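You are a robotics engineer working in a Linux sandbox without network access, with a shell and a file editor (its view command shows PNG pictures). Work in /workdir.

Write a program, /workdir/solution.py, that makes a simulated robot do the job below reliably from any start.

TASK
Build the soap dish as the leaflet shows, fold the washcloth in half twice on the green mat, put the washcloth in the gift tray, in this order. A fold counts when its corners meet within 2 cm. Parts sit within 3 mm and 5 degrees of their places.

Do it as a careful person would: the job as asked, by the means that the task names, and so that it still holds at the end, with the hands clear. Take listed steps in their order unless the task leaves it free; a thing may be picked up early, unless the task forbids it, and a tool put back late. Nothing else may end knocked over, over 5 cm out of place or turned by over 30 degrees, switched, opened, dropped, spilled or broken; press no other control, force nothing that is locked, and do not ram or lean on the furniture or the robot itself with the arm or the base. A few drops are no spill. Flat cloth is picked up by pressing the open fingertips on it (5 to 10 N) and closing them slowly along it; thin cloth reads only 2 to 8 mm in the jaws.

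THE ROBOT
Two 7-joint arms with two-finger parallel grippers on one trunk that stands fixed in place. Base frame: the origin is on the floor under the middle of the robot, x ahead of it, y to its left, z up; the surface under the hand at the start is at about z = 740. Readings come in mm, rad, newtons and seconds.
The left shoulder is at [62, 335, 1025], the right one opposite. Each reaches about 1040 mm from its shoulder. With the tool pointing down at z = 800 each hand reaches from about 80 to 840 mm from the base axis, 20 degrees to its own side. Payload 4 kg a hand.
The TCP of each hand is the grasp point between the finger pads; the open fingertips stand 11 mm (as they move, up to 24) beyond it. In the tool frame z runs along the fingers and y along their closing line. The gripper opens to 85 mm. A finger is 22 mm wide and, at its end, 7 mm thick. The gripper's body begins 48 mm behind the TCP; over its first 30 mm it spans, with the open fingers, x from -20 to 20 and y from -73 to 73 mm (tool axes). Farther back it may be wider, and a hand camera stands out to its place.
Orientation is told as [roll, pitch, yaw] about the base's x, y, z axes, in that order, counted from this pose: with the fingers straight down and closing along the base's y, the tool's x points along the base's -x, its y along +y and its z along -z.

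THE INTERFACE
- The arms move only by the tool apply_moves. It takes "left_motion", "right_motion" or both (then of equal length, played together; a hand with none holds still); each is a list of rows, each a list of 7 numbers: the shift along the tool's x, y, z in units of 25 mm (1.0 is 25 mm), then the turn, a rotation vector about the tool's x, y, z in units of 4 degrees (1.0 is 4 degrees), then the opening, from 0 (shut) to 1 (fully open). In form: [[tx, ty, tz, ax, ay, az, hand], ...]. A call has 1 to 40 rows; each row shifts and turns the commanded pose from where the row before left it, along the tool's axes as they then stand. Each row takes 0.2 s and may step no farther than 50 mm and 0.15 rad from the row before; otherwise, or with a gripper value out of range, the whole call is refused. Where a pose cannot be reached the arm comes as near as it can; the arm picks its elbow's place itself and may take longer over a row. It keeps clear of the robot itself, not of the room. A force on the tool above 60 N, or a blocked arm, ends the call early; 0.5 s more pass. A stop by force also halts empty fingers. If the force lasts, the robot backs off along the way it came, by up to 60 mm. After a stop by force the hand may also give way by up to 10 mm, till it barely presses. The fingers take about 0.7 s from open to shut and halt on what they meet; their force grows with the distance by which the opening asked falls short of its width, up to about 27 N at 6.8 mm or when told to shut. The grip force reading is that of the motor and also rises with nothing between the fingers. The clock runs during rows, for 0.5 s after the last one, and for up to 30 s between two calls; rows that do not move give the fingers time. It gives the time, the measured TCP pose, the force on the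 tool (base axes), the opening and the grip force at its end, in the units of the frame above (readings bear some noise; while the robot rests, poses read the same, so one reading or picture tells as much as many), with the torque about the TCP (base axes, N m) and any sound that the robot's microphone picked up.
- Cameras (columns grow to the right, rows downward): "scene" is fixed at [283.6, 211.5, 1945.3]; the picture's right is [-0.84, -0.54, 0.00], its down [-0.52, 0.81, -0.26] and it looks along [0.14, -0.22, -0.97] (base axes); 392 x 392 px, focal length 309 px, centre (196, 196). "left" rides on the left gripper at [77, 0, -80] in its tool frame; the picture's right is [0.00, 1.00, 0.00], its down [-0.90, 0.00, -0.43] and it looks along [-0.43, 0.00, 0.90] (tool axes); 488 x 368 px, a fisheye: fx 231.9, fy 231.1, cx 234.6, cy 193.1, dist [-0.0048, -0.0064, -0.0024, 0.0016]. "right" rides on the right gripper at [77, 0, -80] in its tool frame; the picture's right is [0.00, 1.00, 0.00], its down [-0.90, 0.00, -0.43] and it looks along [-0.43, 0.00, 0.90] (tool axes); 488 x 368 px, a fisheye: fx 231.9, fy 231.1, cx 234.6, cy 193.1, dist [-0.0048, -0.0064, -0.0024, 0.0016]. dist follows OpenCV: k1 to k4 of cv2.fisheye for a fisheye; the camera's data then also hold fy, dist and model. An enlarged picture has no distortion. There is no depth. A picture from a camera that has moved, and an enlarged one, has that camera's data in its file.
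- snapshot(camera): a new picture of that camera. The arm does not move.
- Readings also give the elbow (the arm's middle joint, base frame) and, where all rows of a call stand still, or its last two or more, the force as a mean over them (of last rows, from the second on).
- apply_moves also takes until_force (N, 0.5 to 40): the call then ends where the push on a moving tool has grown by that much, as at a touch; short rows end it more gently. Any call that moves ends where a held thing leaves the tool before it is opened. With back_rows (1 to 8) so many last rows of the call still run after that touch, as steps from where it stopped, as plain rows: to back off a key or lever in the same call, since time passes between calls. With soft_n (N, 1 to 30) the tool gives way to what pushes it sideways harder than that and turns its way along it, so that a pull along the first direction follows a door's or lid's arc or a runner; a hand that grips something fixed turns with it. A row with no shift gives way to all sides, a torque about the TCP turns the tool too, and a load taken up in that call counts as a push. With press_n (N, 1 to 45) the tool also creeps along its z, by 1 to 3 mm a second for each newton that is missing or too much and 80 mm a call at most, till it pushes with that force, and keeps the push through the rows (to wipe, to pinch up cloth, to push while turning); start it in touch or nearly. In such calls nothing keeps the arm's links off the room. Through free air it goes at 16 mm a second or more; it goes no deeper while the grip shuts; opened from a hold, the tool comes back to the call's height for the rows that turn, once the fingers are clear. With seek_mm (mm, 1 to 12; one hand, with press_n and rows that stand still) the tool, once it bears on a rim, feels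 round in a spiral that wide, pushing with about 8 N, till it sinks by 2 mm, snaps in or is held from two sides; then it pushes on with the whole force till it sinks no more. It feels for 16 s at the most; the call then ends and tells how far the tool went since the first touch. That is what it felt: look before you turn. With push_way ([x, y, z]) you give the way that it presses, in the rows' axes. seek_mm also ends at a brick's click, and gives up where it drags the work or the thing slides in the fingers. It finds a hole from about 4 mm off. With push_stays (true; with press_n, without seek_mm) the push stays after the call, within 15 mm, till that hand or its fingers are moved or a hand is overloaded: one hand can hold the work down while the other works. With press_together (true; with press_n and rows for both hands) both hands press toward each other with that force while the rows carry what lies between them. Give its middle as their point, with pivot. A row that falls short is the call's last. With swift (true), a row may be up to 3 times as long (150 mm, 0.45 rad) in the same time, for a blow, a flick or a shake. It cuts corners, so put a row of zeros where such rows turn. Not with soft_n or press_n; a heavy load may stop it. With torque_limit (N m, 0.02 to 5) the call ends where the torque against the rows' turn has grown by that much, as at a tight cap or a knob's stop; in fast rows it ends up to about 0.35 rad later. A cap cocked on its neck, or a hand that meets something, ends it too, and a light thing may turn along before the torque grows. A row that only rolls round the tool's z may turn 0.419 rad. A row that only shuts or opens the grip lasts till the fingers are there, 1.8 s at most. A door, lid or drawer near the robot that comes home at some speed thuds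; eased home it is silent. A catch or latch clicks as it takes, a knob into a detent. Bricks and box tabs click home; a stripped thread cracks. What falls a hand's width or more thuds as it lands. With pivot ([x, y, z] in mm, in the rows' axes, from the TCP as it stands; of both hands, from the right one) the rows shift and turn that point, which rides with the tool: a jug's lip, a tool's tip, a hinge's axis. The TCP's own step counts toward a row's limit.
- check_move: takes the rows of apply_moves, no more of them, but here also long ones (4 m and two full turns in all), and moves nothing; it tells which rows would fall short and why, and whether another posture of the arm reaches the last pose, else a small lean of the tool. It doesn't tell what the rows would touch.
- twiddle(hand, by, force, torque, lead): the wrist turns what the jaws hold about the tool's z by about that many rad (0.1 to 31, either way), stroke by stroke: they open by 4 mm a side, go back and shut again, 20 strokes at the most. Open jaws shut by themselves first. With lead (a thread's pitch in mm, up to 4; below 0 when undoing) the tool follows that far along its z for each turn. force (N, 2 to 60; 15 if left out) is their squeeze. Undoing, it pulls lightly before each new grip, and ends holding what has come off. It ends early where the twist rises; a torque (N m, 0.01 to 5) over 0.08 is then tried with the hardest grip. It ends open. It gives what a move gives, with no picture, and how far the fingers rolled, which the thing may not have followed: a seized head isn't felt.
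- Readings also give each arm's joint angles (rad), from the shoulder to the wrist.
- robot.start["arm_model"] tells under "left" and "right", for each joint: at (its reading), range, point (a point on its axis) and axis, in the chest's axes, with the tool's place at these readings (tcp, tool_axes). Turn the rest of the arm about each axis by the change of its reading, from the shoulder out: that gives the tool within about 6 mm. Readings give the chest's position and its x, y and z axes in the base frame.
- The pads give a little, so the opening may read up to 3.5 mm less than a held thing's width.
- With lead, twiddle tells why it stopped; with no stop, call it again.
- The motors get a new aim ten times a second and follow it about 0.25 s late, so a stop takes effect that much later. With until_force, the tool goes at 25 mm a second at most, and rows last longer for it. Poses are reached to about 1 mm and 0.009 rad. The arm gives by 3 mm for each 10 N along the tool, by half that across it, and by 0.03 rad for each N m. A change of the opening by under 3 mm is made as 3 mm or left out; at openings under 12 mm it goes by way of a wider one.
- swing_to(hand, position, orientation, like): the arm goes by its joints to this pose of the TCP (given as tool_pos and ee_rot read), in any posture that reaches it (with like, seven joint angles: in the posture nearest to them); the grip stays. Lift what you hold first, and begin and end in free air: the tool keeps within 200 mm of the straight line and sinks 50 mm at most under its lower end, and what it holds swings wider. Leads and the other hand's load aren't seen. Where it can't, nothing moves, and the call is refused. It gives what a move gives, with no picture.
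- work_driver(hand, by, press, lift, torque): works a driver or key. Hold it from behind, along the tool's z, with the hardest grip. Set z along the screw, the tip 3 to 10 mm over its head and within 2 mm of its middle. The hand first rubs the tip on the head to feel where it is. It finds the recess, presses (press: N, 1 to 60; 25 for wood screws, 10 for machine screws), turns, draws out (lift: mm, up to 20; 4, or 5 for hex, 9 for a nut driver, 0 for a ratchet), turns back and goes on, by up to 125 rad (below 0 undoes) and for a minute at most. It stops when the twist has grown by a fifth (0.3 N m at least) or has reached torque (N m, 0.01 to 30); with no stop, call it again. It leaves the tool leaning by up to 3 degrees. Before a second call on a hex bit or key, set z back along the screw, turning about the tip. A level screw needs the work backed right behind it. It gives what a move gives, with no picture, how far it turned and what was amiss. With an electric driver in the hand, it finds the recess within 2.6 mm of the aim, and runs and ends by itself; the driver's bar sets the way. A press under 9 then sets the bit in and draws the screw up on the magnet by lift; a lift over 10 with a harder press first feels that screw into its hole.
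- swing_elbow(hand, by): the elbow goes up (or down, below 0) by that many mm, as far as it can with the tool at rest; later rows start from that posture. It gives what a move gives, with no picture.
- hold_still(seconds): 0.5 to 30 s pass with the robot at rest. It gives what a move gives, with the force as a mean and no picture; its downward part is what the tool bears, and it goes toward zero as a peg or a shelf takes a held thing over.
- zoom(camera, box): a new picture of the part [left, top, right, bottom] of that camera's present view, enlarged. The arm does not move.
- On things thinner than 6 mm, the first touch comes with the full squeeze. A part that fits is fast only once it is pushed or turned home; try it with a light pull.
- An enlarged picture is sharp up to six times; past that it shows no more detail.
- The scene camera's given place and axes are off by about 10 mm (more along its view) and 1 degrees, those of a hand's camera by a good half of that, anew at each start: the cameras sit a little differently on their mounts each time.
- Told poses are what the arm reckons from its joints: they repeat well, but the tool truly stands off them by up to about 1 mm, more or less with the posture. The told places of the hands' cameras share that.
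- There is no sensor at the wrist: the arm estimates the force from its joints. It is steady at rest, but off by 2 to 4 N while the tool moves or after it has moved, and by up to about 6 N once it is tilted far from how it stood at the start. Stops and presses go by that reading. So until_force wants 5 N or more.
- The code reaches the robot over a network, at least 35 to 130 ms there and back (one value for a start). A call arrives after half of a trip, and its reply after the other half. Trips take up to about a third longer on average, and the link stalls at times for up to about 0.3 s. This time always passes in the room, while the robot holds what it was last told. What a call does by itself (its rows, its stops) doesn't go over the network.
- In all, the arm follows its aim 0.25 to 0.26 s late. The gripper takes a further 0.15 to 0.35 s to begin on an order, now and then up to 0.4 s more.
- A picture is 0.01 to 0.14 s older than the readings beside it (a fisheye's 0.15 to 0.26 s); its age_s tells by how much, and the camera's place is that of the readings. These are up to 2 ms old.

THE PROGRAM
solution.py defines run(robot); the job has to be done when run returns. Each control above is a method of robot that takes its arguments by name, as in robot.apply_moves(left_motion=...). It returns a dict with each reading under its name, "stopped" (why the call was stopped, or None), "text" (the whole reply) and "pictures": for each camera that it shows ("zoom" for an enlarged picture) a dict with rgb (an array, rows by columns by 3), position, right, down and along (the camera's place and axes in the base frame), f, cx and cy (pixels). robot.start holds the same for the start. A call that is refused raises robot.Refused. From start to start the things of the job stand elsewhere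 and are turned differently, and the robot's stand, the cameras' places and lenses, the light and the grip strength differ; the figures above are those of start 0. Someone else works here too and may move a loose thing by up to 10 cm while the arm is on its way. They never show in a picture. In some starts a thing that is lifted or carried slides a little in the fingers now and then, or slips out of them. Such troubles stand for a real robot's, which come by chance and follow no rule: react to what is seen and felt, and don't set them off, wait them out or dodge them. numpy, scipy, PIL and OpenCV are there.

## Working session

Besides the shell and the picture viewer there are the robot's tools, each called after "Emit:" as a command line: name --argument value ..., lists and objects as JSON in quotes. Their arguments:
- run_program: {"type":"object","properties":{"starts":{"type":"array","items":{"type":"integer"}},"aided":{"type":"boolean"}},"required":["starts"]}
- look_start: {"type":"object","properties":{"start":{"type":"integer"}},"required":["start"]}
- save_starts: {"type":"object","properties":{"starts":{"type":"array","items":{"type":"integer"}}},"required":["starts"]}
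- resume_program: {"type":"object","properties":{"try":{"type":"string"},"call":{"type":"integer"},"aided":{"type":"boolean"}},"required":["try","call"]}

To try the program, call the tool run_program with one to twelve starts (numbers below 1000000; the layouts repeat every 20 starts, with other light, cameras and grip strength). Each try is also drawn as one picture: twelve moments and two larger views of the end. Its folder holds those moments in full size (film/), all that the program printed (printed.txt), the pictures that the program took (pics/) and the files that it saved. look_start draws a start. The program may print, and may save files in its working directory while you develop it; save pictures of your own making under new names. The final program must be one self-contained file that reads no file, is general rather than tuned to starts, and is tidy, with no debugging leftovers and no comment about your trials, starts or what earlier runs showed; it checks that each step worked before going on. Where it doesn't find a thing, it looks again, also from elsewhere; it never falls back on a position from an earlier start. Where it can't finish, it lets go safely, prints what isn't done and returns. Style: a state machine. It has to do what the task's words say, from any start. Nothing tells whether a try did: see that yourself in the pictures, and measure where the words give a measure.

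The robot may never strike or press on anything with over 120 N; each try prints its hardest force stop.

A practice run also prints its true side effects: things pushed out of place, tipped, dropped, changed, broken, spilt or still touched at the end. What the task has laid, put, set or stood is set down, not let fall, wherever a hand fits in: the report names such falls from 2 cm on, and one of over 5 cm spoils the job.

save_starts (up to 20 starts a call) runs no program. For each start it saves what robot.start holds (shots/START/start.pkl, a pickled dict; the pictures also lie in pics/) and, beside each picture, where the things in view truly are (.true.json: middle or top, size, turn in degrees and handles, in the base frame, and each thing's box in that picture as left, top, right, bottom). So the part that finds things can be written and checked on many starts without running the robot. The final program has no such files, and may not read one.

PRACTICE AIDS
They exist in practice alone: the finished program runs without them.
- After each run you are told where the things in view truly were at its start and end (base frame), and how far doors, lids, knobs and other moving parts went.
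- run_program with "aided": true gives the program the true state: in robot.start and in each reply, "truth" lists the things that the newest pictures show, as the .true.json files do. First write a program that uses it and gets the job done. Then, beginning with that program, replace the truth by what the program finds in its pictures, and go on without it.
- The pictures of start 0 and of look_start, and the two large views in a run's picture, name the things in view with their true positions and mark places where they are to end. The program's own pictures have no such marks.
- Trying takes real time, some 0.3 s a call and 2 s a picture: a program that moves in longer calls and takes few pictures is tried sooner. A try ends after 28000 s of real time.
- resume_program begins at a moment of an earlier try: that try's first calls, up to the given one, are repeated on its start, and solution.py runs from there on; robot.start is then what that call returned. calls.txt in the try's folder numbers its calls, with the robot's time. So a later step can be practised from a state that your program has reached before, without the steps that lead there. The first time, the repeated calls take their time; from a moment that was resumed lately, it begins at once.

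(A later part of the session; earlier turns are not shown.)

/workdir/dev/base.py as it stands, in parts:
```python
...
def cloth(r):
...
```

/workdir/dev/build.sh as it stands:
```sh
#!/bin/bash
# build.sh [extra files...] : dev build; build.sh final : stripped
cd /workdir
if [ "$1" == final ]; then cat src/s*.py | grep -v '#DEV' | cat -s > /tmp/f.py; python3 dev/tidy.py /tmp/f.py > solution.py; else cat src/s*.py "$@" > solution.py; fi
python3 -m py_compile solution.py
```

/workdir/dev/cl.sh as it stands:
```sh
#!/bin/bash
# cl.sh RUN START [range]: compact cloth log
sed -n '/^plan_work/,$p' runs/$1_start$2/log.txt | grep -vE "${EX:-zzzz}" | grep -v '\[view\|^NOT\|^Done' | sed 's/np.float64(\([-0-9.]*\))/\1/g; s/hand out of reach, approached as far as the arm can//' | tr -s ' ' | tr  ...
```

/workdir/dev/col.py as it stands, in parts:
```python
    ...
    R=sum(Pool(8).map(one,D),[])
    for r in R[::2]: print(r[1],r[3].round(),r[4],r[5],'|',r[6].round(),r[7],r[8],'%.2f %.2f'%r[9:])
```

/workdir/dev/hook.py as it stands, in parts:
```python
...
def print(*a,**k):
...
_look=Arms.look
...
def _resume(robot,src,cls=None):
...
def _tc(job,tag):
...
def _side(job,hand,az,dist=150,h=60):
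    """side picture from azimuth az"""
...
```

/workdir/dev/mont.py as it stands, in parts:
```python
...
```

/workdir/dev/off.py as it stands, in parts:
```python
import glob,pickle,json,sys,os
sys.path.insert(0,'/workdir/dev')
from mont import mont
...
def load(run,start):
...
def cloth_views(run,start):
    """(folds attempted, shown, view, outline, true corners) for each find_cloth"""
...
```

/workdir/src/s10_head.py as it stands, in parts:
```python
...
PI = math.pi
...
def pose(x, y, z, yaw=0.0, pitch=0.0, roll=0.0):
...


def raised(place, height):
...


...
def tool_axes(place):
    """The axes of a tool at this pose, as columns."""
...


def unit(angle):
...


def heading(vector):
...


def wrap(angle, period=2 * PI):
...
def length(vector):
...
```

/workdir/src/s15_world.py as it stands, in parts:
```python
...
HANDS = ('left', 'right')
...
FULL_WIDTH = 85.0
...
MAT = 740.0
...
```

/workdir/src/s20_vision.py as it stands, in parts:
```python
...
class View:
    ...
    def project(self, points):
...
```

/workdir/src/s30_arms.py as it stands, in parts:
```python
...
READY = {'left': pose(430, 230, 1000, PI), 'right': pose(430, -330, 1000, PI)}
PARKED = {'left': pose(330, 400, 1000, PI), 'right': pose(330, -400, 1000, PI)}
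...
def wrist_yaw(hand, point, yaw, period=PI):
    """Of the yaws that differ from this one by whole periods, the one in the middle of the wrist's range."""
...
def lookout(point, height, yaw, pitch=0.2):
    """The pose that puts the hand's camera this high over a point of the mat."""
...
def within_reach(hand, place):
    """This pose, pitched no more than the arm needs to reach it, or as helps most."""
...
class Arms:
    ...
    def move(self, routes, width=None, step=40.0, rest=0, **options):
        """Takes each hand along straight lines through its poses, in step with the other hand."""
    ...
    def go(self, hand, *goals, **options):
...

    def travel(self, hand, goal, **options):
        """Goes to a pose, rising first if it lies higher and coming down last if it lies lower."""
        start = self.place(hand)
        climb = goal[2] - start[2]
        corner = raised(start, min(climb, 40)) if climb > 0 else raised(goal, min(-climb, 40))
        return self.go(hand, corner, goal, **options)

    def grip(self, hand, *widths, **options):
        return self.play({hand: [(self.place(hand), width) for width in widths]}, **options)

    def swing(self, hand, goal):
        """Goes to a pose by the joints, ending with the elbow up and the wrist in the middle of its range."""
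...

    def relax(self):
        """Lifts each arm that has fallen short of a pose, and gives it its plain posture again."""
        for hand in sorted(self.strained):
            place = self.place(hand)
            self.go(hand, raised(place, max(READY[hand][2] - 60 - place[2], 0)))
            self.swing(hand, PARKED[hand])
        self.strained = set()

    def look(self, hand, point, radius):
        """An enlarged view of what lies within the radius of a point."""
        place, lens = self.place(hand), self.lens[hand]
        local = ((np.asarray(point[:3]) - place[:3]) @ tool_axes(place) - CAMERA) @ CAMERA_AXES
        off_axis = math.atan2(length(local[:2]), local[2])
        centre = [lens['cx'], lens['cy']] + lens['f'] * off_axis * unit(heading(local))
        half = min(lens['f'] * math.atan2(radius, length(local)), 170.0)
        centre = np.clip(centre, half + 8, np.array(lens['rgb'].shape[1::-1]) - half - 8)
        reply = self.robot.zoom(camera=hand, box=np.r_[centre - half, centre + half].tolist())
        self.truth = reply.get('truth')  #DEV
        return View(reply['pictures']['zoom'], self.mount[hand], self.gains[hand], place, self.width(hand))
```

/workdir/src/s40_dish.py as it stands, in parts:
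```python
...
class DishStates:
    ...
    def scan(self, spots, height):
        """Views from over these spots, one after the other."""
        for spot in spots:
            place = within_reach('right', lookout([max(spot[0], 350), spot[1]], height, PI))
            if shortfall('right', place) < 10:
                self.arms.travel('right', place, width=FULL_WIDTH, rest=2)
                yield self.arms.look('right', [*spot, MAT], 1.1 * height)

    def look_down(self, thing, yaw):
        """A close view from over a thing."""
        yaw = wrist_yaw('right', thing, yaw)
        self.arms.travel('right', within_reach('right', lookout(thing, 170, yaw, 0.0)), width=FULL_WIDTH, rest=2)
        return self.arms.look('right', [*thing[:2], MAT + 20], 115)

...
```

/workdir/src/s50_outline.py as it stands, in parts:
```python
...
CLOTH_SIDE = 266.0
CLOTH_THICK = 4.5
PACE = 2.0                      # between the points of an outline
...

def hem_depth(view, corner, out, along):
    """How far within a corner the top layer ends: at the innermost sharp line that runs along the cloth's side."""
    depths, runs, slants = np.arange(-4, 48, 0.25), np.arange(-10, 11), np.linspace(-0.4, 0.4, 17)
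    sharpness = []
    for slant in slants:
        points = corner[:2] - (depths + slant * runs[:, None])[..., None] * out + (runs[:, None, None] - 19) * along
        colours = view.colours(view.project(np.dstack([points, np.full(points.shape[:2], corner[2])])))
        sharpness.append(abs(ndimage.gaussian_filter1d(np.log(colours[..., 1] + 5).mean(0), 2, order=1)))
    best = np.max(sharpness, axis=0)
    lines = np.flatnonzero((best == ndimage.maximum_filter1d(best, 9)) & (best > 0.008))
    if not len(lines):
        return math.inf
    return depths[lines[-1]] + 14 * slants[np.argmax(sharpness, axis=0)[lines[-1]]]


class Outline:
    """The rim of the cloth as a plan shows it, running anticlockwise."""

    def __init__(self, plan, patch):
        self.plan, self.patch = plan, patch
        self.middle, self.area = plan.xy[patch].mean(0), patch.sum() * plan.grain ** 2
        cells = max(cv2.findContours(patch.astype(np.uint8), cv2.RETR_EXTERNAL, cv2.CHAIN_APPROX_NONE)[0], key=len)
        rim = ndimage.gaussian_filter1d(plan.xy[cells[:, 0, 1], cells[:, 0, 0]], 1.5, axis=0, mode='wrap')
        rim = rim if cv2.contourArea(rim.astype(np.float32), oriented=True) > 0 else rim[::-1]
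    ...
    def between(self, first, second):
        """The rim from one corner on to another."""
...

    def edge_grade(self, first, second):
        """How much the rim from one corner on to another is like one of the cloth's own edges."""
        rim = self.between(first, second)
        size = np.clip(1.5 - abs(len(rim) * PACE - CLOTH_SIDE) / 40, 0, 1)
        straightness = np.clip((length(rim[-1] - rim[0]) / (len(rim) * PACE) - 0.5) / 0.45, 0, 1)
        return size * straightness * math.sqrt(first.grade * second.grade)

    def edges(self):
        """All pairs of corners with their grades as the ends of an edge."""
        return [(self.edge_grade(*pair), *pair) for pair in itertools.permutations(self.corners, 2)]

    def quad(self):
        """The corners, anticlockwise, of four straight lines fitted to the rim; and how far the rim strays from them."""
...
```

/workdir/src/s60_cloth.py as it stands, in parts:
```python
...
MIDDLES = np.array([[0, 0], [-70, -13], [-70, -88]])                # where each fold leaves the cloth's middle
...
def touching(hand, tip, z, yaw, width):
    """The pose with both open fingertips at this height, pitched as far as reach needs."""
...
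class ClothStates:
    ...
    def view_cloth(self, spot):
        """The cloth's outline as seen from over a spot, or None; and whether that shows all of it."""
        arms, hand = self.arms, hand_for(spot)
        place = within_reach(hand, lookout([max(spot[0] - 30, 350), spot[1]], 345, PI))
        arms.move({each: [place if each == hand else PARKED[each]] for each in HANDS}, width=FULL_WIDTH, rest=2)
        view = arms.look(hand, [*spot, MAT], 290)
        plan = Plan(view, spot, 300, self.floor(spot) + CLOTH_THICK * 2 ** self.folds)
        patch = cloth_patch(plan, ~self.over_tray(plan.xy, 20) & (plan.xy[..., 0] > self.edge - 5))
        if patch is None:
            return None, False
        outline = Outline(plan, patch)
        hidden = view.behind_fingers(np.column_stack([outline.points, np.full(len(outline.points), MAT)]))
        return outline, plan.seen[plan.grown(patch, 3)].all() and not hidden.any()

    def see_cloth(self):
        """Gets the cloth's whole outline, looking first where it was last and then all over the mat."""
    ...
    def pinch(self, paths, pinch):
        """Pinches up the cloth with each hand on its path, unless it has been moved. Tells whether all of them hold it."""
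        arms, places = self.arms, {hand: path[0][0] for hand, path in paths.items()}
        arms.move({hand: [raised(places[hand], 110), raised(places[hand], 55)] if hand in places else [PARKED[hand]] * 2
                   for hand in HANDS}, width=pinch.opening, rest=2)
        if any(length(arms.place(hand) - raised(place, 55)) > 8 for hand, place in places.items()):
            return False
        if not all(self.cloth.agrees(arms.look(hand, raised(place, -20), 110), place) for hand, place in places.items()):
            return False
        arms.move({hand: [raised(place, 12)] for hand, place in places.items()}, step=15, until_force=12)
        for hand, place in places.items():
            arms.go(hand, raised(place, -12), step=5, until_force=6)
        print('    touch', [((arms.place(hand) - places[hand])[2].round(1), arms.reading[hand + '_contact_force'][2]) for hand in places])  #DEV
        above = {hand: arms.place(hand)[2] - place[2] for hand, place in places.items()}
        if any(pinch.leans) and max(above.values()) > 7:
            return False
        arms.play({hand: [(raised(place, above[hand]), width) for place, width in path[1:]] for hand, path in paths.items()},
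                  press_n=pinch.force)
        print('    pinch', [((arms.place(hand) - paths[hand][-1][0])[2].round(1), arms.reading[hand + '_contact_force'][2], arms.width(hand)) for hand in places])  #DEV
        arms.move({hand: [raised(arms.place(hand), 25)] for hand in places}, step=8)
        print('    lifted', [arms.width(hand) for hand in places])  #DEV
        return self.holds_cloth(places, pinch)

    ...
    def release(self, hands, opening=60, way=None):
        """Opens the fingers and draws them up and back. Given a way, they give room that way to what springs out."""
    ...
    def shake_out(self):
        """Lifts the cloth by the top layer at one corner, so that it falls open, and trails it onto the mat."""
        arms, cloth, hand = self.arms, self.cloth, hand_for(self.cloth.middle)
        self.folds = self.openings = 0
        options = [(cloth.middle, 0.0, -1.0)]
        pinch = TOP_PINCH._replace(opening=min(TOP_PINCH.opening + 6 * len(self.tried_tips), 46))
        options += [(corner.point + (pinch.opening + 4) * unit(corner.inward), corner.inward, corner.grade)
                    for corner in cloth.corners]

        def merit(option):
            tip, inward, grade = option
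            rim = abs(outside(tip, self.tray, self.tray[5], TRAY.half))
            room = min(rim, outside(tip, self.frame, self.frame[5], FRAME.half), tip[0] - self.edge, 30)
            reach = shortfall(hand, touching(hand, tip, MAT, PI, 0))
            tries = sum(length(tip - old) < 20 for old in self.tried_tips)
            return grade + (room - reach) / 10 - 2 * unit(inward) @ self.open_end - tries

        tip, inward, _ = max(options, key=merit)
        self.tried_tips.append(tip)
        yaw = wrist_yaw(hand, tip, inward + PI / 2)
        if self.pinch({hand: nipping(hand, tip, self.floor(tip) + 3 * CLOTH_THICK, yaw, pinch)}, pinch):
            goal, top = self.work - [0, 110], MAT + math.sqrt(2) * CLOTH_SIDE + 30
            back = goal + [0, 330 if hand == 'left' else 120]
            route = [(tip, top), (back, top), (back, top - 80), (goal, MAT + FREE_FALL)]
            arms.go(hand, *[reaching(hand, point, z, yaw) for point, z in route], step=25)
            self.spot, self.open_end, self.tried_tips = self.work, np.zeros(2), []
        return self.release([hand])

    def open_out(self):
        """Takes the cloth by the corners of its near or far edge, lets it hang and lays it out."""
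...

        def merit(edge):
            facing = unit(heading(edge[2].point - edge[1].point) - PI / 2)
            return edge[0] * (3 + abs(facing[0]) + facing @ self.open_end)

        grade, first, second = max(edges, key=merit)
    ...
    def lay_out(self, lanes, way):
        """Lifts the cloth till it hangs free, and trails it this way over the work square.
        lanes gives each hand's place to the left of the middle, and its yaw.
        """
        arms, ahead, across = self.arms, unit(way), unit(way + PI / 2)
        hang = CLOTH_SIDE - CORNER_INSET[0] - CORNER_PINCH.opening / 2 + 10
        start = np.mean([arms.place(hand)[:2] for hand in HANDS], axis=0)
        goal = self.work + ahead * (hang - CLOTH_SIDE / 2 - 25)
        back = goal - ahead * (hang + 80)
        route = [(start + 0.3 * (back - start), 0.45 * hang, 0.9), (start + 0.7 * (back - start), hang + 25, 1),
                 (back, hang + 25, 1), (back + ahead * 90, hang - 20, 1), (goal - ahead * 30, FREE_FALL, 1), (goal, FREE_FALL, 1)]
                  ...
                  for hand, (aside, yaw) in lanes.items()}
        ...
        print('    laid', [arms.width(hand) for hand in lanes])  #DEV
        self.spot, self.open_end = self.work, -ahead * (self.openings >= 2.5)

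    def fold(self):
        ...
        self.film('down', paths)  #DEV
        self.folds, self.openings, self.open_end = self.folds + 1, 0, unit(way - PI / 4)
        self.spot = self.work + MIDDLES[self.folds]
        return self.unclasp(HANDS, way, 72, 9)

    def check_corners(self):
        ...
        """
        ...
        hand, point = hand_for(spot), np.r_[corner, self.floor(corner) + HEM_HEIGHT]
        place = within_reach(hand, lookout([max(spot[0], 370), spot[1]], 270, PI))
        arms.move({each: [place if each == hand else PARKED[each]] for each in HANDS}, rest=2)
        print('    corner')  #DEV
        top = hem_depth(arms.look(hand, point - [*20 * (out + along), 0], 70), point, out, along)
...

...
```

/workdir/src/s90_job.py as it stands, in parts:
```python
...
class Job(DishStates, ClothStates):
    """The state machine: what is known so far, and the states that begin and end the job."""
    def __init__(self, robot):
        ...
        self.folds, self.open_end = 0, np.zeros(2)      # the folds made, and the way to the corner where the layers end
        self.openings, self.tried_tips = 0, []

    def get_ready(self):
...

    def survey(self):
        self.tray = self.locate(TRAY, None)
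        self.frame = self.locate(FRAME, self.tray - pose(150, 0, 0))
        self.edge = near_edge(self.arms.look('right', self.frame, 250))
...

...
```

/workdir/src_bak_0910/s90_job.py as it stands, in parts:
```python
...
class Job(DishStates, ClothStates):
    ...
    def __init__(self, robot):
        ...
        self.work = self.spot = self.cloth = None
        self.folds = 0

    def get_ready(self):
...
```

View /workdir/v/a.png

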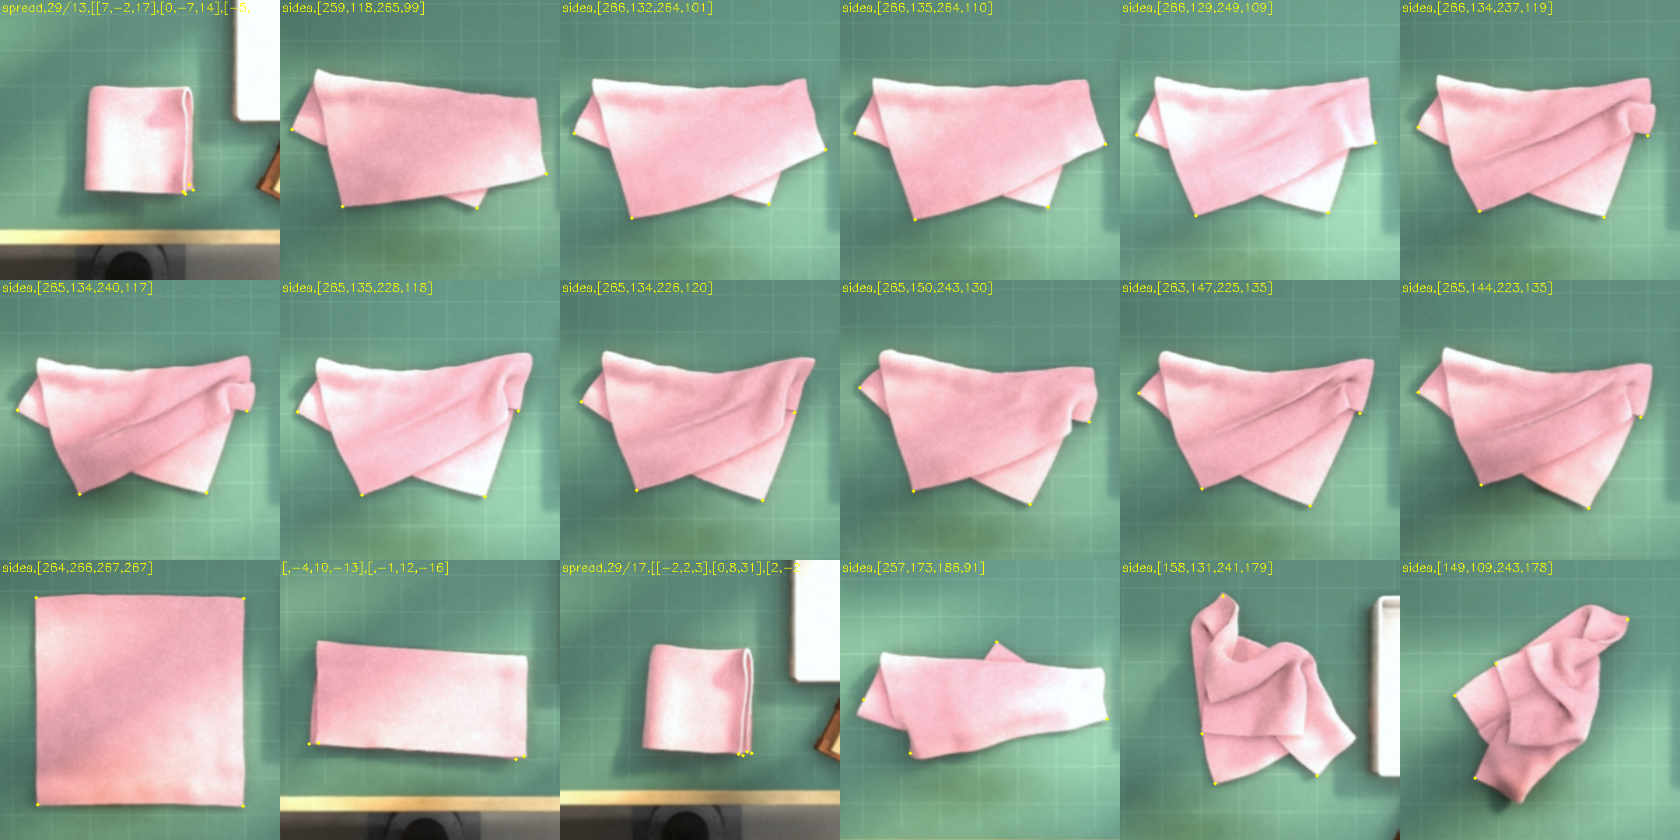

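```bash
cd /workdir; cat > dev/edge.py <<'EOF'
import warnings; warnings.simplefilter('ignore')
import sys; sys.path.insert(0,'/workdir/dev')
from off import *
from multiprocessing import Pool
def one(d):
    run,st=os.path.basename(d).split('_start'); out=[]
    try: cv=cloth_views(run,st)
    except Exception: return out
    for i,(k,sh,n,mid) in enumerate(cv.list):
        if sh!='None' or k: continue
        try: v,o,C=cv(i)
        except Exception: continue
        if o.area<0.32*266**2: continue
        o.plan.rgb=None; o.plan.pixels=None; o.plan.xy=None; o.plan.seen=None
        out.append((run,st,i,o,C))
    return out
if __name__=='__main__':
    D=[d for r in sys.argv[1:] for d in sorted(glob.glob(f'/workdir/runs/{r}_start*')) if os.path.exists(d+'/log.txt')]
    R=sum(Pool(8).map(one,D),[]); pickle.dump(R,open('/tmp/edge.pkl','wb')); print(len(R))
EOF
python3 dev/edge.py 044 045 046 047 048 049 050 051 062
cat > dev/edge2.py <<'EOF'
import warnings; warnings.simplefilter('ignore')
import sys; sys.path.insert(0,'/workdir/dev')
from off import *
R=pickle.load(open('/tmp/edge.pkl','rb'))
def truth(C,a,b):
    da,db=length(C[:,:2]-a.point),length(C[:,:2]-b.point)
    return any(da[i]<13 and db[j]<13 for i in range(4) for j in ((i+1)%4,(i-1)%4))
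def chord(o,a,b):
    c=b.point-a.point; h=heading(c)
    size=np.clip(1.5-abs(length(c)-262)/20,0,1)
    skew=max(abs(wrap(a.inward-h-PI/4)),abs(wrap(b.inward-h-0.75*PI)))
    return size*np.clip(1.5-skew/0.2,0,1)*math.sqrt(a.grade*b.grade)
def run(f,show=False):
    ok=bad=none=0
    for run,st,i,o,C in R:
        E=[(f(o,a,b),a,b) for a,b in itertools.permutations(o.corners,2)]; E=[e for e in E if e[0]>0.1]
        if not E: none+=1; continue
        g,a,b=max(E,key=lambda e:e[0]*(3+abs(math.cos(heading(e[2].point-e[1].point)-PI/2))))
        t=truth(C,a,b); ok+=t; bad+=not t
        if show and not t: print(run,st,i,'%.2f %.2f'%(o.edge_grade(a,b),chord(o,a,b)),'area %.2f'%(o.area/266**2),[('%.2f %.2f'%(o.edge_grade(a,b),chord(o,a,b))) for a,b in itertools.permutations(o.corners,2) if truth(C,a,b) and o.edge_grade(a,b)+chord(o,a,b)>0.05])
    return ok,bad,none
print(run(lambda o,a,b:o.edge_grade(a,b)))
for w in (0.3,0.5,0.6): print(w,run(lambda o,a,b:(1-w)*o.edge_grade(a,b)+w*chord(o,a,b)))
print(run(lambda o,a,b:max(o.edge_grade(a,b),.8*chord(o,a,b))))
run(lambda o,a,b:.5*o.edge_grade(a,b)+.5*chord(o,a,b),True)
EOF
python3 dev/edge2.py
```

```text
257
(218, 29, 10)
0.3 (218, 29, 10)
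0.5 (222, 24, 11)
0.6 (224, 18, 15)
(218, 29, 10)
050 100 5 0.23 0.00 area 0.36 []
050 100 6 0.86 0.30 area 0.54 ['0.00 0.46']
050 101 5 0.27 0.01 area 0.44 []
050 101 6 0.44 0.00 area 0.43 []
050 104 6 0.21 0.00 area 0.44 []
050 106 5 0.39 0.75 area 0.45 ['0.30 0.00', '0.42 0.00']
050 108 5 0.63 0.00 area 0.42 []
050 109 5 0.56 0.55 area 0.45 []
050 110 8 0.25 0.00 area 0.33 []
051 104 6 0.51 0.49 area 0.42 []
051 104 7 1.00 1.00 area 0.56 ['0.84 0.63']
051 116 7 0.23 0.00 area 0.44 []
062 104 14 0.63 0.49 area 0.54 []
062 104 16 0.82 0.81 area 0.59 ['0.73 0.73']
062 113 11 1.00 0.31 area 0.57 ['0.00 0.83', '0.54 0.57']
062 113 12 0.79 0.61 area 0.57 ['0.03 0.75', '0.44 0.64']
062 113 13 0.94 0.76 area 0.55 ['0.13 0.71', '0.36 0.24']
062 113 14 0.96 0.74 area 0.53 ['0.25 0.72']
062 113 15 0.88 0.38 area 0.53 ['0.18 0.73', '0.11 0.00']
062 113 16 0.66 0.30 area 0.53 ['0.28 0.63']
062 113 17 0.66 0.47 area 0.52 ['0.30 0.76']
062 113 26 0.66 0.78 area 0.41 ['0.84 0.00']
062 120 6 0.22 0.00 area 0.41 []
062 125 6 0.85 0.00 area 0.39 []
```

```bash
cd /workdir; cat > dev/hem3.py <<'EOF'
import warnings; warnings.simplefilter('ignore')
import sys; sys.path.insert(0,'/workdir/dev')
from off import *
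R=pickle.load(open('/tmp/hem.pkl','rb'))
def hem2(view, corner, out, along):
    depths, runs, slants = np.arange(-4, 48, 0.25), np.arange(-10, 11), np.linspace(-0.4, 0.4, 17)
    sharpness = []
    for slant in slants:
        points = corner[:2] - (depths + slant * runs[:, None])[..., None] * out + (runs[:, None, None] - 19) * along
        colours = view.colours(view.project(np.dstack([points, np.full(points.shape[:2], corner[2])])))
        sharpness.append(ndimage.gaussian_filter1d(np.log(colours[..., 1] + 5).mean(0), 2, order=1))
    best = np.max(sharpness, axis=0)
    lines = np.flatnonzero((best == ndimage.maximum_filter1d(best, 9)) & (best > max(0.55 * best[depths > 4].max(), 0.015)))
    if not len(lines): return math.inf
    return depths[lines[-1]] + 14 * slants[np.argmax(sharpness, axis=0)[lines[-1]]]
X=[]
for r in R:
    c,h,_,f=r['corners']; top=(c-r['C'][3,:2])@r['out']; e=hem2(r['v'],r['pt'],r['out'],r['along']); e0=hem_depth(r['v'],r['pt'],r['out'],r['along'])
    bot=(c-r['C'][:3,:2])@r['out']; side=(c-r['C'][:,:2])@r['along']
    X.append((r['S'],top,e,e0,length(c-f),length(c-h),length(h-_),length(_-f),r['pt'][2]>770,np.ptp(np.r_[bot,top]),np.ptp(side),bot.max()))
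    if r['S']>19 or r['S']<12 : print(r['run'],r['st'],r['n'],np.round(X[-1],1))
X=np.array(X); X=X[X[:,0]<60]
print('top err new',(X[:,2]-X[:,1]).mean(),(X[:,2]-X[:,1]).std(),'old',(X[:,3]-X[:,1]).mean(),(X[:,3]-X[:,1]).std())
for t in (0,1):
  Y=X[(X[:,8]==t)&(X[:,0]<30)]; print(t,len(Y),'S',Y[:,0].mean(),Y[:,0].std(),'out',Y[:,9].mean(),'side',Y[:,10].mean(),Y[:,10].max())
  for cols in ([2],[2,4],[2,4,5]):
    A=np.c_[Y[:,cols],np.ones(len(Y))]; w=np.linalg.lstsq(A,Y[:,0],rcond=None)[0]; print('  ',cols,w,(A@w-Y[:,0]).std())
  g=np.maximum(Y[:,2]+2,2*Y[:,4]-254.5-Y[:,2]-2); print('   formula',(g-Y[:,0]).mean(),(g-Y[:,0]).std(), np.c_[g,Y[:,0]][(g>17)|(Y[:,0]>18)].round().astype(int).tolist())
EOF
python3 dev/hem3.py; EX='agrees|TRUE|^    frame|seated|soap|corner$|lifted|pinched|open \[' bash dev/cl.sh 051 116 4,8 | cut -c1-260
```

```text
051 112 63 [ 11.7  11.6   9.4   9.4 136.5 131.4 134.  132.2   1.   11.3   7.   14.2]
051 114 58 [ 20.2  20.2  18.1  18.1 144.1 130.5 129.7 129.5   0.   20.2   4.   11.3]
051 116 58 [168.3 139.4   7.    9.8 148.5 130.5 128.3 130.5   0.  139.  111.4  13.3]
051 117 63 [ 21.   21.5  16.8  20.1 146.9 133.4 135.1 132.    1.   17.2  11.3  19.4]
051 117 84 [ 10.   12.8  10.6  15.4 137.5 131.3 131.5 127.7   1.    9.9   3.1  16. ]
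051 81 69 [ 10.8  13.9  12.2  16.4 136.7 132.5 132.9 128.1   1.    9.4   7.3  14.7]
051 87 63 [ 20.6  18.   14.8  18.8 141.6 128.  128.5 135.9   0.   20.6   4.2  12.4]
051 87 75 [ 20.   13.    7.2   7.2 136.8 134.8 130.7 137.5   0.   18.4   7.8   8.1]
062 104 68 [ 21.1  17.9  18.6  18.6 140.8 128.4 130.6 133.3   0.   21.    5.4   8. ]
062 104 137 [ 35.   33.3  34.4  34.4 147.6 130.3 128.5 130.1   0.   35.    8.2  11.4]
062 120 71 [ 24.7  18.8  19.6  23.8 143.3 135.1 134.9 130.6   1.   20.7  18.6  26.4]
062 120 86 [ 11.7  11.5   8.6   8.6 140.6 129.6 129.5 133.5   0.   11.    6.   12.3]
062 123 63 [ 11.4  13.1  11.4  14.6 140.6 132.9 132.3 129.    1.   11.2   6.   16.6]
062 125 90 [ 20.2  13.5  11.7  15.4 143.3 137.6 134.4 129.1   1.   19.   11.8  20.8]
top err new -1.7368386121312407 1.2299399078874316 old 0.7858028973027217 3.9914144244365595
0 33 S 15.393621643907538 2.7314199802417436 out 15.069209793559871 side 4.537362520131978 12.03137970769558
   [2] [0.64 7.38] 2.189131893321462
   [2, 4] [  0.52   0.3  -32.94] 2.1565590354018522
   [2, 4, 5] [  0.52   0.33   0.05 -43.77] 2.154845759467901
   formula -0.6467028869813422 2.4543952087173517 [[15, 19], [20, 20], [16, 18], [18, 19], [17, 21], [10, 20], [21, 21], [18, 16]]
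1 19 S 15.142557631635096 3.7300770351829384 out 14.218446743560845 side 7.674084902909997 18.625589701113157
   [2] [0.53 8.97] 3.3393622222006756
   [2, 4] [   0.11    0.86 -107.47] 2.638197218984371
   [2, 4, 5] [   0.09    0.75    0.6  -171.48] 2.29204928491816
   formula 0.9282612605983092 2.5979690094178234 [[19, 18], [21, 21], [18, 17], [22, 25], [18, 16], [24, 17], [18, 12], [18, 20]]
F 239.6| cloth 0 0 [579. 103.] area 1.017 [268. 269. 266. 266.] 3.2|fold 243.5| lies [ -5. -12.] -0.08| touch [(1.5 1.6) (4.9 3.0)]| pinch [(0.6 7.3 5.1) (3.3 7.9 4.0)]| down [5.1 4.0]
F 267.5| cloth 1 1 [508. 87.] area 0.520 [135. 282. 129. 272.] 6.9|fold 271.3| lies [ -5. -15.] 0.01| touch [(3.4 2.6) (3.7 2.7)]| pinch [(0.9 6.0 6.1) (1.6 7.0 6.4)]| down [6.1 4.0]
F 296.6| cloth 2 2 [493. -11.] area 0.259 [131. 148. 131. 128.] 8.2|check_corners 302.9| gap 32.6 top 9.8|shake_out 306.0| touch [(-1.7 3.8)]| pinch [(-1.3 6.6 4.0)]
F 335.4| cloth 0 None [579. 148.] area 0.447 [132. 380. 165. 182.] 41.3|open_out 337.4|shake_out 337.4| touch [(-5.1 4.5)]| pinch [(-4.9 6.9 3.5)]
F 367.3| cloth 0 None [596. 142.] area 0.471 [126. 313. 107. 307.] 22.9|open_out 369.3| edge 0.13 3 0.02 [-16. 17.]| touch [(4.4 3.1) (1.3 3.4)]| pinch [(4.6 6.7 6.7) (1.9 6.9 1.3)]
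```

```bash
cd /workdir; cat >> dev/edge2.py <<'EOF'
print('early')
import collections
G=[]
for run_,st,i,o,C in R:
    E=[(.4*o.edge_grade(a,b)+.6*chord(o,a,b),a,b) for a,b in itertools.permutations(o.corners,2)]
    g,a,b=max(E,key=lambda e:e[0]*(3+abs(math.cos(heading(e[2].point-e[1].point)-PI/2))),default=(0,None,None))
    if i<=1: G.append(g)
    if i<=1 and (g<0.25 or not truth(C,a,b)): print(run_,st,i,round(g,2),truth(C,a,b))
print(np.percentile(G,[0,2,10,50]))
EOF
python3 dev/edge2.py | sed -n '/early/,$p'
python3 - <<'EOF'
p='/workdir/src/s50_outline.py'; s=open(p).read()
old=s[s.index("def hem_depth("):s.index("class Outline:")]
new='''def hem_depth(view, corner, out, along):
    """How far within a corner the top layer ends: just short of the innermost dark gap along the cloth's side."""
    depths, runs, slants = np.arange(-4, 48, 0.25), np.arange(-10, 11), np.linspace(-0.4, 0.4, 17)
    rises = []
    for slant in slants:
        points = corner[:2] - (depths + slant * runs[:, None])[..., None] * out + (runs[:, None, None] - 19) * along
        colours = view.colours(view.project(np.dstack([points, np.full(points.shape[:2], corner[2])])))
        rises.append(ndimage.gaussian_filter1d(np.log(colours[..., 1] + 5).mean(0), 2, order=1))
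    best = np.max(rises, axis=0)
    lines = np.flatnonzero((best == ndimage.maximum_filter1d(best, 9)) & (best > max(0.55 * best[depths > 4].max(), 0.015)))
    if not len(lines):
        return math.inf
    return depths[lines[-1]] + 14 * slants[np.argmax(rises, axis=0)[lines[-1]]] + CLOTH_THICK / 2


'''
s=s.replace(old,new)
old=s[s.index("    def edge_grade("):s.index("    def edges(self):")]
new='''    def edge_grade(self, first, second):
        """How much two corners are like the ends of one of the cloth's own edges: by the rim from one on to the other,
        and by how they face each other.
        """
        run, chord = len(self.between(first, second)) * PACE, second.point - first.point
        rim = np.clip([1.5 - abs(run - CLOTH_SIDE) / 40, (length(chord) / run - 0.5) / 0.45], 0, 1).prod()
        skew = abs(wrap(np.array([first.inward - PI / 4, second.inward - 0.75 * PI]) - heading(chord))).max()
        facing = np.clip([1.5 - abs(length(chord) + 4 - CLOTH_SIDE) / 20, 1.5 - skew / 0.2], 0, 1).prod()
        return (0.4 * rim + 0.6 * facing) * math.sqrt(first.grade * second.grade)

'''
s=s.replace(old,new); open(p,'w').write(s)

p='/workdir/src/s60_cloth.py'; s=open(p).read()
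def rep(a,b):
    global s
    assert s.count(a)==1,(a,s.count(a)); s=s.replace(a,b)
rep("        self.folds = self.openings = 0\n        options","        self.folds = 0\n        options")
rep("            self.spot, self.open_end, self.tried_tips = self.work, np.zeros(2), []\n",
    "            self.spot, self.open_end, self.tried_tips = self.work, np.zeros(2), []\n            self.openings, self.last_area = 0, None\n")
rep("""        def merit(edge):
            facing = unit(heading(edge[2].point - edge[1].point) - PI / 2)
            return edge[0] * (3 + abs(facing[0]) + facing @ self.open_end)
""","""        stalled = self.last_area and abs(self.cloth.area / self.last_area - 1) < 0.15
        preferred = self.open_end * (3 if stalled else 0 if self.last_area else 1)

        def merit(edge):
            facing = unit(heading(edge[2].point - edge[1].point) - PI / 2)
            return edge[0] * (3 + abs(facing[0]) + facing @ preferred)
""")
rep("        self.spot, self.open_end = self.work, -ahead * (self.openings >= 2.5)\n",
    "        self.spot, self.open_end, self.last_area = self.work, -ahead, self.cloth.area\n")
rep("        goal = self.work + ahead * (hang - CLOTH_SIDE / 2 - 25)\n","        goal = self.work + ahead * (hang - CLOTH_SIDE / 2 - 20) - [5, 0]\n")
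rep("        self.folds, self.openings, self.open_end = self.folds + 1, 0, unit(way - PI / 4)\n",
    "        self.folds, self.open_end = self.folds + 1, unit(way - PI / 4)\n        self.openings, self.last_area = 0, None\n")
rep("        if any(pinch.leans) and max(above.values()) > 7:\n",
    "        if any(pinch.leans) and any(above[hand] > 6 + 11 * abs(tool_axes(places[hand])[2, 0]) for hand in places):\n")
open(p,'w').write(s)

p='/workdir/src/s90_job.py'; s=open(p).read()
rep("        self.openings, self.tried_tips = 0, []\n","        self.openings, self.tried_tips = 0, []          # the tries at laying it out, and the spots pinched in vain\n        self.last_area = None                           # what it covered before it was last laid out\n")
rep("    def survey(self):\n","    def survey(self):\n        self.arms.relax()\n")
open(p,'w').write(s)

p='/workdir/src/s30_arms.py'; s=open(p).read()
old=s[s.index("    def relax(self):"):s.index("    def look(self, hand")]
new='''    def relax(self):
        """If an arm has fallen short of a pose, takes the hands up and apart and gives that arm its plain posture again."""
        strained = sorted(self.strained)
        for hand in HANDS if strained else ():
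            place = self.place(hand)
            lift, away = max(READY[hand][2] - 60 - place[2], 0), PARKED[hand][1] - place[1]
            if self.go(hand, raised(place, lift)) or hand not in strained:
                place = self.place(hand) + pose(0, np.clip(away, -200, 200), 0)
                self.go(hand, place, raised(place, max(READY[hand][2] - 60 - place[2], 0)))
        for hand in strained:
            self.swing(hand, PARKED[hand])
        self.strained = set()

'''
s=s.replace(old,new); open(p,'w').write(s)
EOF
cat > dev/e9.py <<'EOF'

def run(robot):
    j=_resume(robot,'062_start104'); j.empty=[]; j.folds=1; j.visits['find_cloth']=1; j.done={'dish'}
    j.arms.strained={'right'}
    for h in HANDS: print(h,j.arms.place(h))
    j.arms.relax()
    for h in HANDS: print(h,j.arms.place(h))
    j.run(j.survey); j.run(j.leave)
    print('RESULT',sorted(j.done),{k[:9]:v for k,v in j.visits.items() if v>1 and k not in ('inspect_dish','find_parts','inspect_soap')},round(j.arms.reading['t']),getattr(j,'last',''))
EOF
sed -n '489,500p' runs/062_start104/calls.txt; awk '/^find_cloth 891/{f=1} f' runs/062_start104/log.txt | head -22 | cut -c1-200
```

```text
early
045 37 0 0.24 True
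045 38 0 0.25 True
045 42 0 0.23 True
045 44 0 0.2 True
045 46 0 0.24 True
046 49 0 0.22 True
046 51 0 0.19 True
046 53 0 0.23 True
046 54 0 0.22 True
046 55 0 0.23 True
047 64 0 0.24 True
047 70 0 0.21 True
047 71 0 0.2 True
048 74 0 0.21 True
048 75 0 0.22 True
048 75 1 0.24 True
048 77 0 0.22 True
049 84 0 0.22 True
049 85 0 0.24 True
049 86 0 0.22 True
049 88 0 0.25 True
049 89 0 0.23 True
049 90 0 0.22 True
049 96 0 0.24 True
050 102 0 0.25 True
050 104 0 0.24 True
050 105 0 0.2 True
050 106 0 0.24 True
050 108 0 0.23 True
050 110 0 0.23 True
050 111 0 0.16 True
051 104 0 0.22 True
051 110 0 0.24 True
051 114 0 0.22 True
051 115 0 0.21 True
051 115 1 0.24 True
051 117 0 0.2 True
051 119 0 0.25 True
051 81 0 0.24 True
062 112 0 0.24 True
062 117 0 0.21 True
062 117 1 0.23 True
062 122 0 0.25 True
062 130 0 0.25 True
[0.16 0.2  0.22 0.29]
489 908.9 s apply_moves
490 909.0 s zoom
491 909.1 s zoom
492 911.5 s apply_moves
493 913.1 s apply_moves
494 914.6 s apply_moves
495 917.4 s apply_moves
496 918.9 s apply_moves
497 920.2 s apply_moves
498 920.3 s zoom
499 921.3 s apply_moves
500 921.5 s zoom
find_cloth 891.3
      [view 151]
      [view 152]
      [view 153]
      [view 154]
    cloth 1 1 [527. 191.] area 0.514 [133. 279. 130. 268.] 6.5
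    TRUE open 0.52 [  7 -11  14] [ -4 -12  10]
fold 901.8
    lies [15.  4.] 0.08
      [view 155]
    agrees 73 1.0
      [view 156]
    agrees 100 1.0
    touch [(np.float64(2.8), 0.6), (np.float64(7.4), 5.9)]
survey 918.9
  !! right hand out of reach, approached as far as the arm can: row 1 (row 1: the arm would meet the other arm; short by 6.0 mm and 0.0 rad)
  !! strained {'right': array([-42.23, 559.3 , -76.1 ,  -0.07,  -0.82,   3.06])}
      [view 157]
  !! right hand out of reach, approached as far as the arm can: row 1 (row 1: the arm would meet the other arm; short by 40.0 mm and 0.0 rad)
  !! strained {'right': array([-42.23, 359.2 , -76.5 ,  -0.07,  -0.82,   3.06])}
      [view 158]
  !! right hand out of reach, approached as far as the arm can: row 1 (row 1: the arm would meet the other arm; short by 40.0 mm and 0.0 rad)
```

```bash
cd /workdir; cat > dev/e9.py <<'EOF'

def run(robot):
    j=Job(robot); a=j.arms
    for h in HANDS: a.swing(h,READY[h])
    a.move({h:[PARKED[h]] for h in HANDS}); a.go('left',pose(493,198.7,990.7,3.14,0.2))
    P={'left':pose(585,306.4,820.1,3.07,-0.15,0.2),'right':pose(480.3,313,816.9,6.2,-0.62,-0.07)}
    print('RESULT in',a.move({h:[raised(P[h],55),P[h]] for h in HANDS},width=52,rest=2))
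    j.release(HANDS); print('RESULT',a.strained,[a.place(h).round(2).tolist() for h in HANDS])
    print('RESULT up',a.go('right',raised(a.place('right'),40)),a.strained)
    a.strained.add('right'); a.relax()
    print('RESULT',a.strained,[a.place(h).round(2).tolist() for h in HANDS])
EOF
bash dev/build.sh dev/hook.py dev/e9.py; cat runs/062_start123/calls.txt | tail -22; tail -22 runs/062_start123/log.txt | cut -c1-150
```

```text
203 313.6 s apply_moves
204 313.7 s zoom
205 316.0 s apply_moves
206 317.5 s apply_moves
207 321.6 s apply_moves
208 323.0 s apply_moves
209 329.6 s apply_moves
210 329.7 s zoom
211 334.4 s apply_moves
212 338.0 s apply_moves
213 339.4 s apply_moves
214 342.2 s apply_moves
215 342.2 s zoom
216 344.1 s apply_moves
217 344.2 s zoom
218 346.2 s apply_moves
219 346.2 s zoom
220 348.8 s apply_moves
221 348.9 s zoom
222 349.0 s zoom
223 350.0 s apply_moves
224 352.2 s apply_moves
    tray now [array([1., 0.])]
    down [9.5]
    open [84.3]
find_cloth 339.4
      [view 62]
    cloth 2 2 [ 640. -221.] area 0.255 [129. 141. 133. 132.] 5.6
    TRUE open 0.27 spread 28/11 [[2, 6, 8], [-4, 3, 35], [0, -5, 15], [2, -4, 9]]
check_corners 342.2
    corner
      [view 63]
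    gap 14.7 top 14.7
check_tray 344.1
      [view 64]
    in tray -19.0
inspect_dish 346.2
      [view 65]
    frame [ 0.5 -0.2  0. ] grade 1.00
inspect_soap 348.8
      [view 66]
    soap [ 0.74  1.3  -0.25  0.    0.    0.  ] 0.968956043956044
leave 348.8
RESULT ['dish', 'folds', 'tray'] {'pick_part': 7, 'set_slat': 6, 'find_clot': 6, 'open_out': 2, 'fold': 2, 'check_cor': 2, 'check_tra': 2} 352  |[-2 1
```

Emit:
run_program --starts '[104]' --aided true

```text
start 104: the program ran to its end; ended at 44 s after 15 calls; force stops 0; side effects: none; picture: runs/063_start104/film.png
truly, at the start (base frame, mm): soap dish frame middle [507.0, -84.0, 748.0], turned -89.0 degrees; wooden slat middle [628.0, -110.0, 754.0], turned 180.0 degrees; wooden slat middle [628.0, -148.0, 754.0], turned 180.0 degrees; wooden slat middle [628.0, -186.0, 754.0], turned 180.0 degrees; wooden slat middle [628.0, -224.0, 754.0], turned 180.0 degrees; wooden slat middle [628.0, -262.0, 754.0], turned 180.0 degrees; wooden slat middle [628.0, -300.0, 754.0], turned 180.0 degrees; violet soap bar middle [721.0, -205.0, 757.0], turned -90.0 degrees; washcloth middle [626.0, 342.0, 759.0], its own corners [[645.0, 273.0, 743.0], [563.0, 369.0, 744.0], [590.0, 465.0, 743.0], [735.0, 295.0, 744.0]], 37% lying open; green mat top [784.0, 20.0, 740.0], turned 90.0 degrees; gift tray top [674.0, -205.0, 745.0], turned -90.0 degrees; gift tray middle [674.0, -205.0, 752.0], turned -90.0 degrees
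truly, at the end (base frame, mm): soap dish frame middle [507.0, -84.0, 748.0], turned -89.0 degrees; wooden slat middle [628.0, -110.0, 754.0], turned 180.0 degrees; wooden slat middle [628.0, -148.0, 754.0], turned 180.0 degrees; wooden slat middle [628.0, -186.0, 754.0], turned 180.0 degrees; wooden slat middle [628.0, -224.0, 754.0], turned 180.0 degrees; wooden slat middle [628.0, -262.0, 754.0], turned 180.0 degrees; wooden slat middle [628.0, -300.0, 754.0], turned 180.0 degrees; violet soap bar middle [721.0, -205.0, 757.0], turned -90.0 degrees; washcloth middle [626.0, 342.0, 759.0], its own corners [[645.0, 273.0, 743.0], [563.0, 369.0, 744.0], [590.0, 465.0, 743.0], [735.0, 295.0, 744.0]], 37% lying open; green mat top [784.0, 20.0, 740.0], turned 90.0 degrees; gift tray top [674.0, -205.0, 745.0], turned -90.0 degrees
RESULT in None
RESULT set() [[545.1, 307.3, 930.8, 0.2, -0.14, 3.07], [459.8, 278.7, 927.0, -0.06, -0.62, 6.2]]
RESULT up fell short {'right'}
RESULT set() [[545.3, 399.3, 940.3, 0.2, -0.15, 3.07], [330.0, -400.3, 999.7, -0.0, -0.0, 3.15]]
```

```bash
cd /workdir; python3 - <<'EOF'
def rep(a,b):
    global s
    assert s.count(a)==1,(a,s.count(a)); s=s.replace(a,b)
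p='/workdir/src/s30_arms.py'; s=open(p).read()
old=s[s.index("    def travel(self"):s.index("    def grip(self")]
rep(old,'''    def way_to(self, hand, goal):
        """A route to a pose that rises first if it lies higher and comes down last if it lies lower."""
        start = self.place(hand)
        climb = goal[2] - start[2]
        return raised(start, min(climb, 40)) if climb > 0 else raised(goal, min(-climb, 40)), goal

    def travel(self, hand, goal, **options):
        return self.go(hand, *self.way_to(hand, goal), **options)

    def station(self, hand, goal):
        """Takes an empty hand to a pose for looking and the other one out of its way, from a plain posture if need be."""
        for _ in range(2):
            self.relax()
            routes = {each: self.way_to(each, goal if each == hand else PARKED[each]) for each in HANDS}
            self.move(routes, width=FULL_WIDTH, rest=2)
            if not self.strained:
                break

''')
open(p,'w').write(s)
p='/workdir/src/s40_dish.py'; s=open(p).read()
rep("self.arms.travel('right', place, width=FULL_WIDTH, rest=2)","self.arms.station('right', place)")
rep("self.arms.travel('right', within_reach('right', lookout(thing, 170, yaw, 0.0)), width=FULL_WIDTH, rest=2)","self.arms.station('right', within_reach('right', lookout(thing, 170, yaw, 0.0)))")
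rep("        self.arms.relax()\n","")
open(p,'w').write(s)
p='/workdir/src/s60_cloth.py'; s=open(p).read()
rep("""        place = within_reach(hand, lookout([max(spot[0] - 30, 350), spot[1]], 345, PI))
        arms.move({each: [place if each == hand else PARKED[each]] for each in HANDS}, width=FULL_WIDTH, rest=2)
""","""        arms.station(hand, within_reach(hand, lookout([max(spot[0] - 30, 350), spot[1]], 345, PI)))
""")
rep("""        place = within_reach(hand, lookout([max(spot[0], 370), spot[1]], 270, PI))
        arms.move({each: [place if each == hand else PARKED[each]] for each in HANDS}, rest=2)
""","""        arms.station(hand, within_reach(hand, lookout([max(spot[0], 370), spot[1]], 270, PI)))
""")
rep("        self.arms.relax()\n","")
open(p,'w').write(s)
p='/workdir/src/s90_job.py'; s=open(p).read()
rep("        self.arms.relax()\n","")
rep("""                self.release([hand])
            arms.travel(hand, PARKED[hand])
""","""                self.release([hand])
        arms.station('right', PARKED['right'])
""")
open(p,'w').write(s)
EOF
grep -n "relax" src/*; sed -n '192,204p' runs/062_start123/calls.txt; grep -n "^find_cloth\|^check_\|^pack" runs/062_start123/log.txt
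cat > dev/e10.py <<'EOF'

def _corners(j,tag):
    v=_look(j.arms,'right',[*j.cloth.middle,MAT],150) if False else None
    _tc(j,tag)
def run(robot):
    j=_resume(robot,'062_start123'); j.empty=[]; j.folds=2; j.visits['find_cloth']=1; j.done={'dish'}; a=j.arms
    j.spot=j.work+MIDDLES[2]; j.open_end=unit(-0.75*PI)
    j.see_cloth(); _tc(j,'RESULT before')
    _side(j,'left',0.1,170,15); _side(j,'left',-PI/2+0.5,150,60) if False else None
    a.station('left',PARKED['left'])
    c=j.cloth.quad()[0]; corner=c[np.argmax(c@j.open_end)]
    tip=corner+[16,22]; yaw=wrist_yaw('right',tip,PI/2)
    p=touching('right',tip+[12,0],MAT+10,yaw,24)
    a.travel('right',raised(p,70),width=24,rest=1); a.go('right',p,step=5,until_force=8); print('RESULT z',a.place('right')-p)
    a.go('right',a.place('right'),press_n=12,rest=8); _tc(j,'RESULT pressed')
    a.go('right',raised(p,70),step=10); _tc(j,'RESULT after')
    a.station('right',PARKED['right'])
    _side(j,'left',0.1,170,15)
EOF
bash dev/build.sh dev/hook.py dev/e10.py
```

```text
src/s30_arms.py:113:            self.relax()
src/s30_arms.py:133:    def relax(self):
192 288.3 s apply_moves
193 289.7 s apply_moves
194 293.2 s apply_moves
195 296.8 s apply_moves
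196 298.2 s apply_moves
197 304.4 s apply_moves
198 304.5 s zoom
199 307.7 s apply_moves
200 307.8 s zoom
201 310.4 s apply_moves
202 310.5 s zoom
203 313.6 s apply_moves
204 313.7 s zoom
152:find_cloth 198.7
158:find_cloth 212.2
173:find_cloth 242.9
189:find_cloth 269.4
205:find_cloth 298.2
209:check_corners 304.4
213:check_tray 307.7
216:pack 310.4
229:find_cloth 339.4
233:check_corners 342.2
237:check_tray 344.1
```

Emit:
resume_program --try "062_start123" --call 196 --aided true

```text
start 123: the program ran to its end; ended at 331 s after 18 calls; force stops 0; side effects: face cloth is still touched; picture: runs/064_start123/film.png
truly, at the start (base frame, mm): soap dish frame middle [434.0, -207.0, 748.0], turned -100.0 degrees; wooden slat middle [574.0, -157.0, 754.0], turned 178.0 degrees; wooden slat middle [573.0, -195.0, 754.0], turned 178.0 degrees; wooden slat middle [572.0, -233.0, 754.0], turned 178.0 degrees; wooden slat middle [571.0, -271.0, 754.0], turned 178.0 degrees; wooden slat middle [570.0, -309.0, 754.0], turned 178.0 degrees; wooden slat middle [569.0, -347.0, 754.0], turned 178.0 degrees; violet soap bar middle [664.0, -255.0, 757.0], turned -92.0 degrees; washcloth middle [597.0, 313.0, 760.0], its own corners [[641.0, 257.0, 743.0], [552.0, 315.0, 743.0], [521.0, 425.0, 749.0], [722.0, 326.0, 745.0]], 41% lying open; green mat top [734.0, -30.0, 740.0], turned 90.0 degrees; gift tray top [617.0, -253.0, 745.0], turned -92.0 degrees; gift tray middle [617.0, -253.0, 752.0], turned -92.0 degrees
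truly, at the end (base frame, mm): soap dish frame middle [434.0, -209.0, 748.0], turned -100.0 degrees; wooden slat middle [436.0, -196.0, 759.0], turned 170.0 degrees; wooden slat middle [427.0, -247.0, 759.0], turned 170.0 degrees; wooden slat middle [441.0, -171.0, 759.0], turned 170.0 degrees; wooden slat middle [446.0, -145.0, 759.0], turned 171.0 degrees; wooden slat middle [432.0, -221.0, 759.0], turned 170.0 degrees; wooden slat middle [424.0, -273.0, 759.0], turned 170.0 degrees; violet soap bar middle [436.0, -208.0, 780.0], turned -100.0 degrees; washcloth middle [442.0, 5.0, 751.0], its own corners [[376.0, -50.0, 743.0], [376.0, -48.0, 767.0], [378.0, -59.0, 755.0], [377.0, -61.0, 749.0]], 26% lying open; green mat top [734.0, -30.0, 740.0], turned 90.0 degrees; gift tray top [617.0, -253.0, 745.0], turned -92.0 degrees; gift tray middle [617.0, -253.0, 752.0], turned -92.0 degrees; leaflet middle [903.0, 24.0, 873.0], turned -82.0 degrees
RESULT z [0.69 1.1  3.75 0.   0.   0.  ]
```

```bash
cd /workdir; cat runs/064_start123/log.txt | cut -c1-200; python3 dev/mont.py v/a.png 2 1.3 runs/064_start123/side0.png runs/064_start123/side1.png
```

```text
    work [531.    89.72]
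plan_work
      [view 0]
    RESULT before [[376, -50, 3], [376, -48, 30], [378, -59, 15], [376, -60, 9]] [85.3, 85.3] spread 12
RESULT z [0.69 1.1  3.75 0.   0.   0.  ]
    RESULT pressed [[376, -49, 1], [377, -49, 10], [378, -58, 8], [377, -60, 4]] [85.3, 24.5] spread 11
    RESULT after [[376, -50, 3], [376, -48, 27], [378, -59, 15], [376, -61, 9]] [85.3, 24.1] spread 13
```

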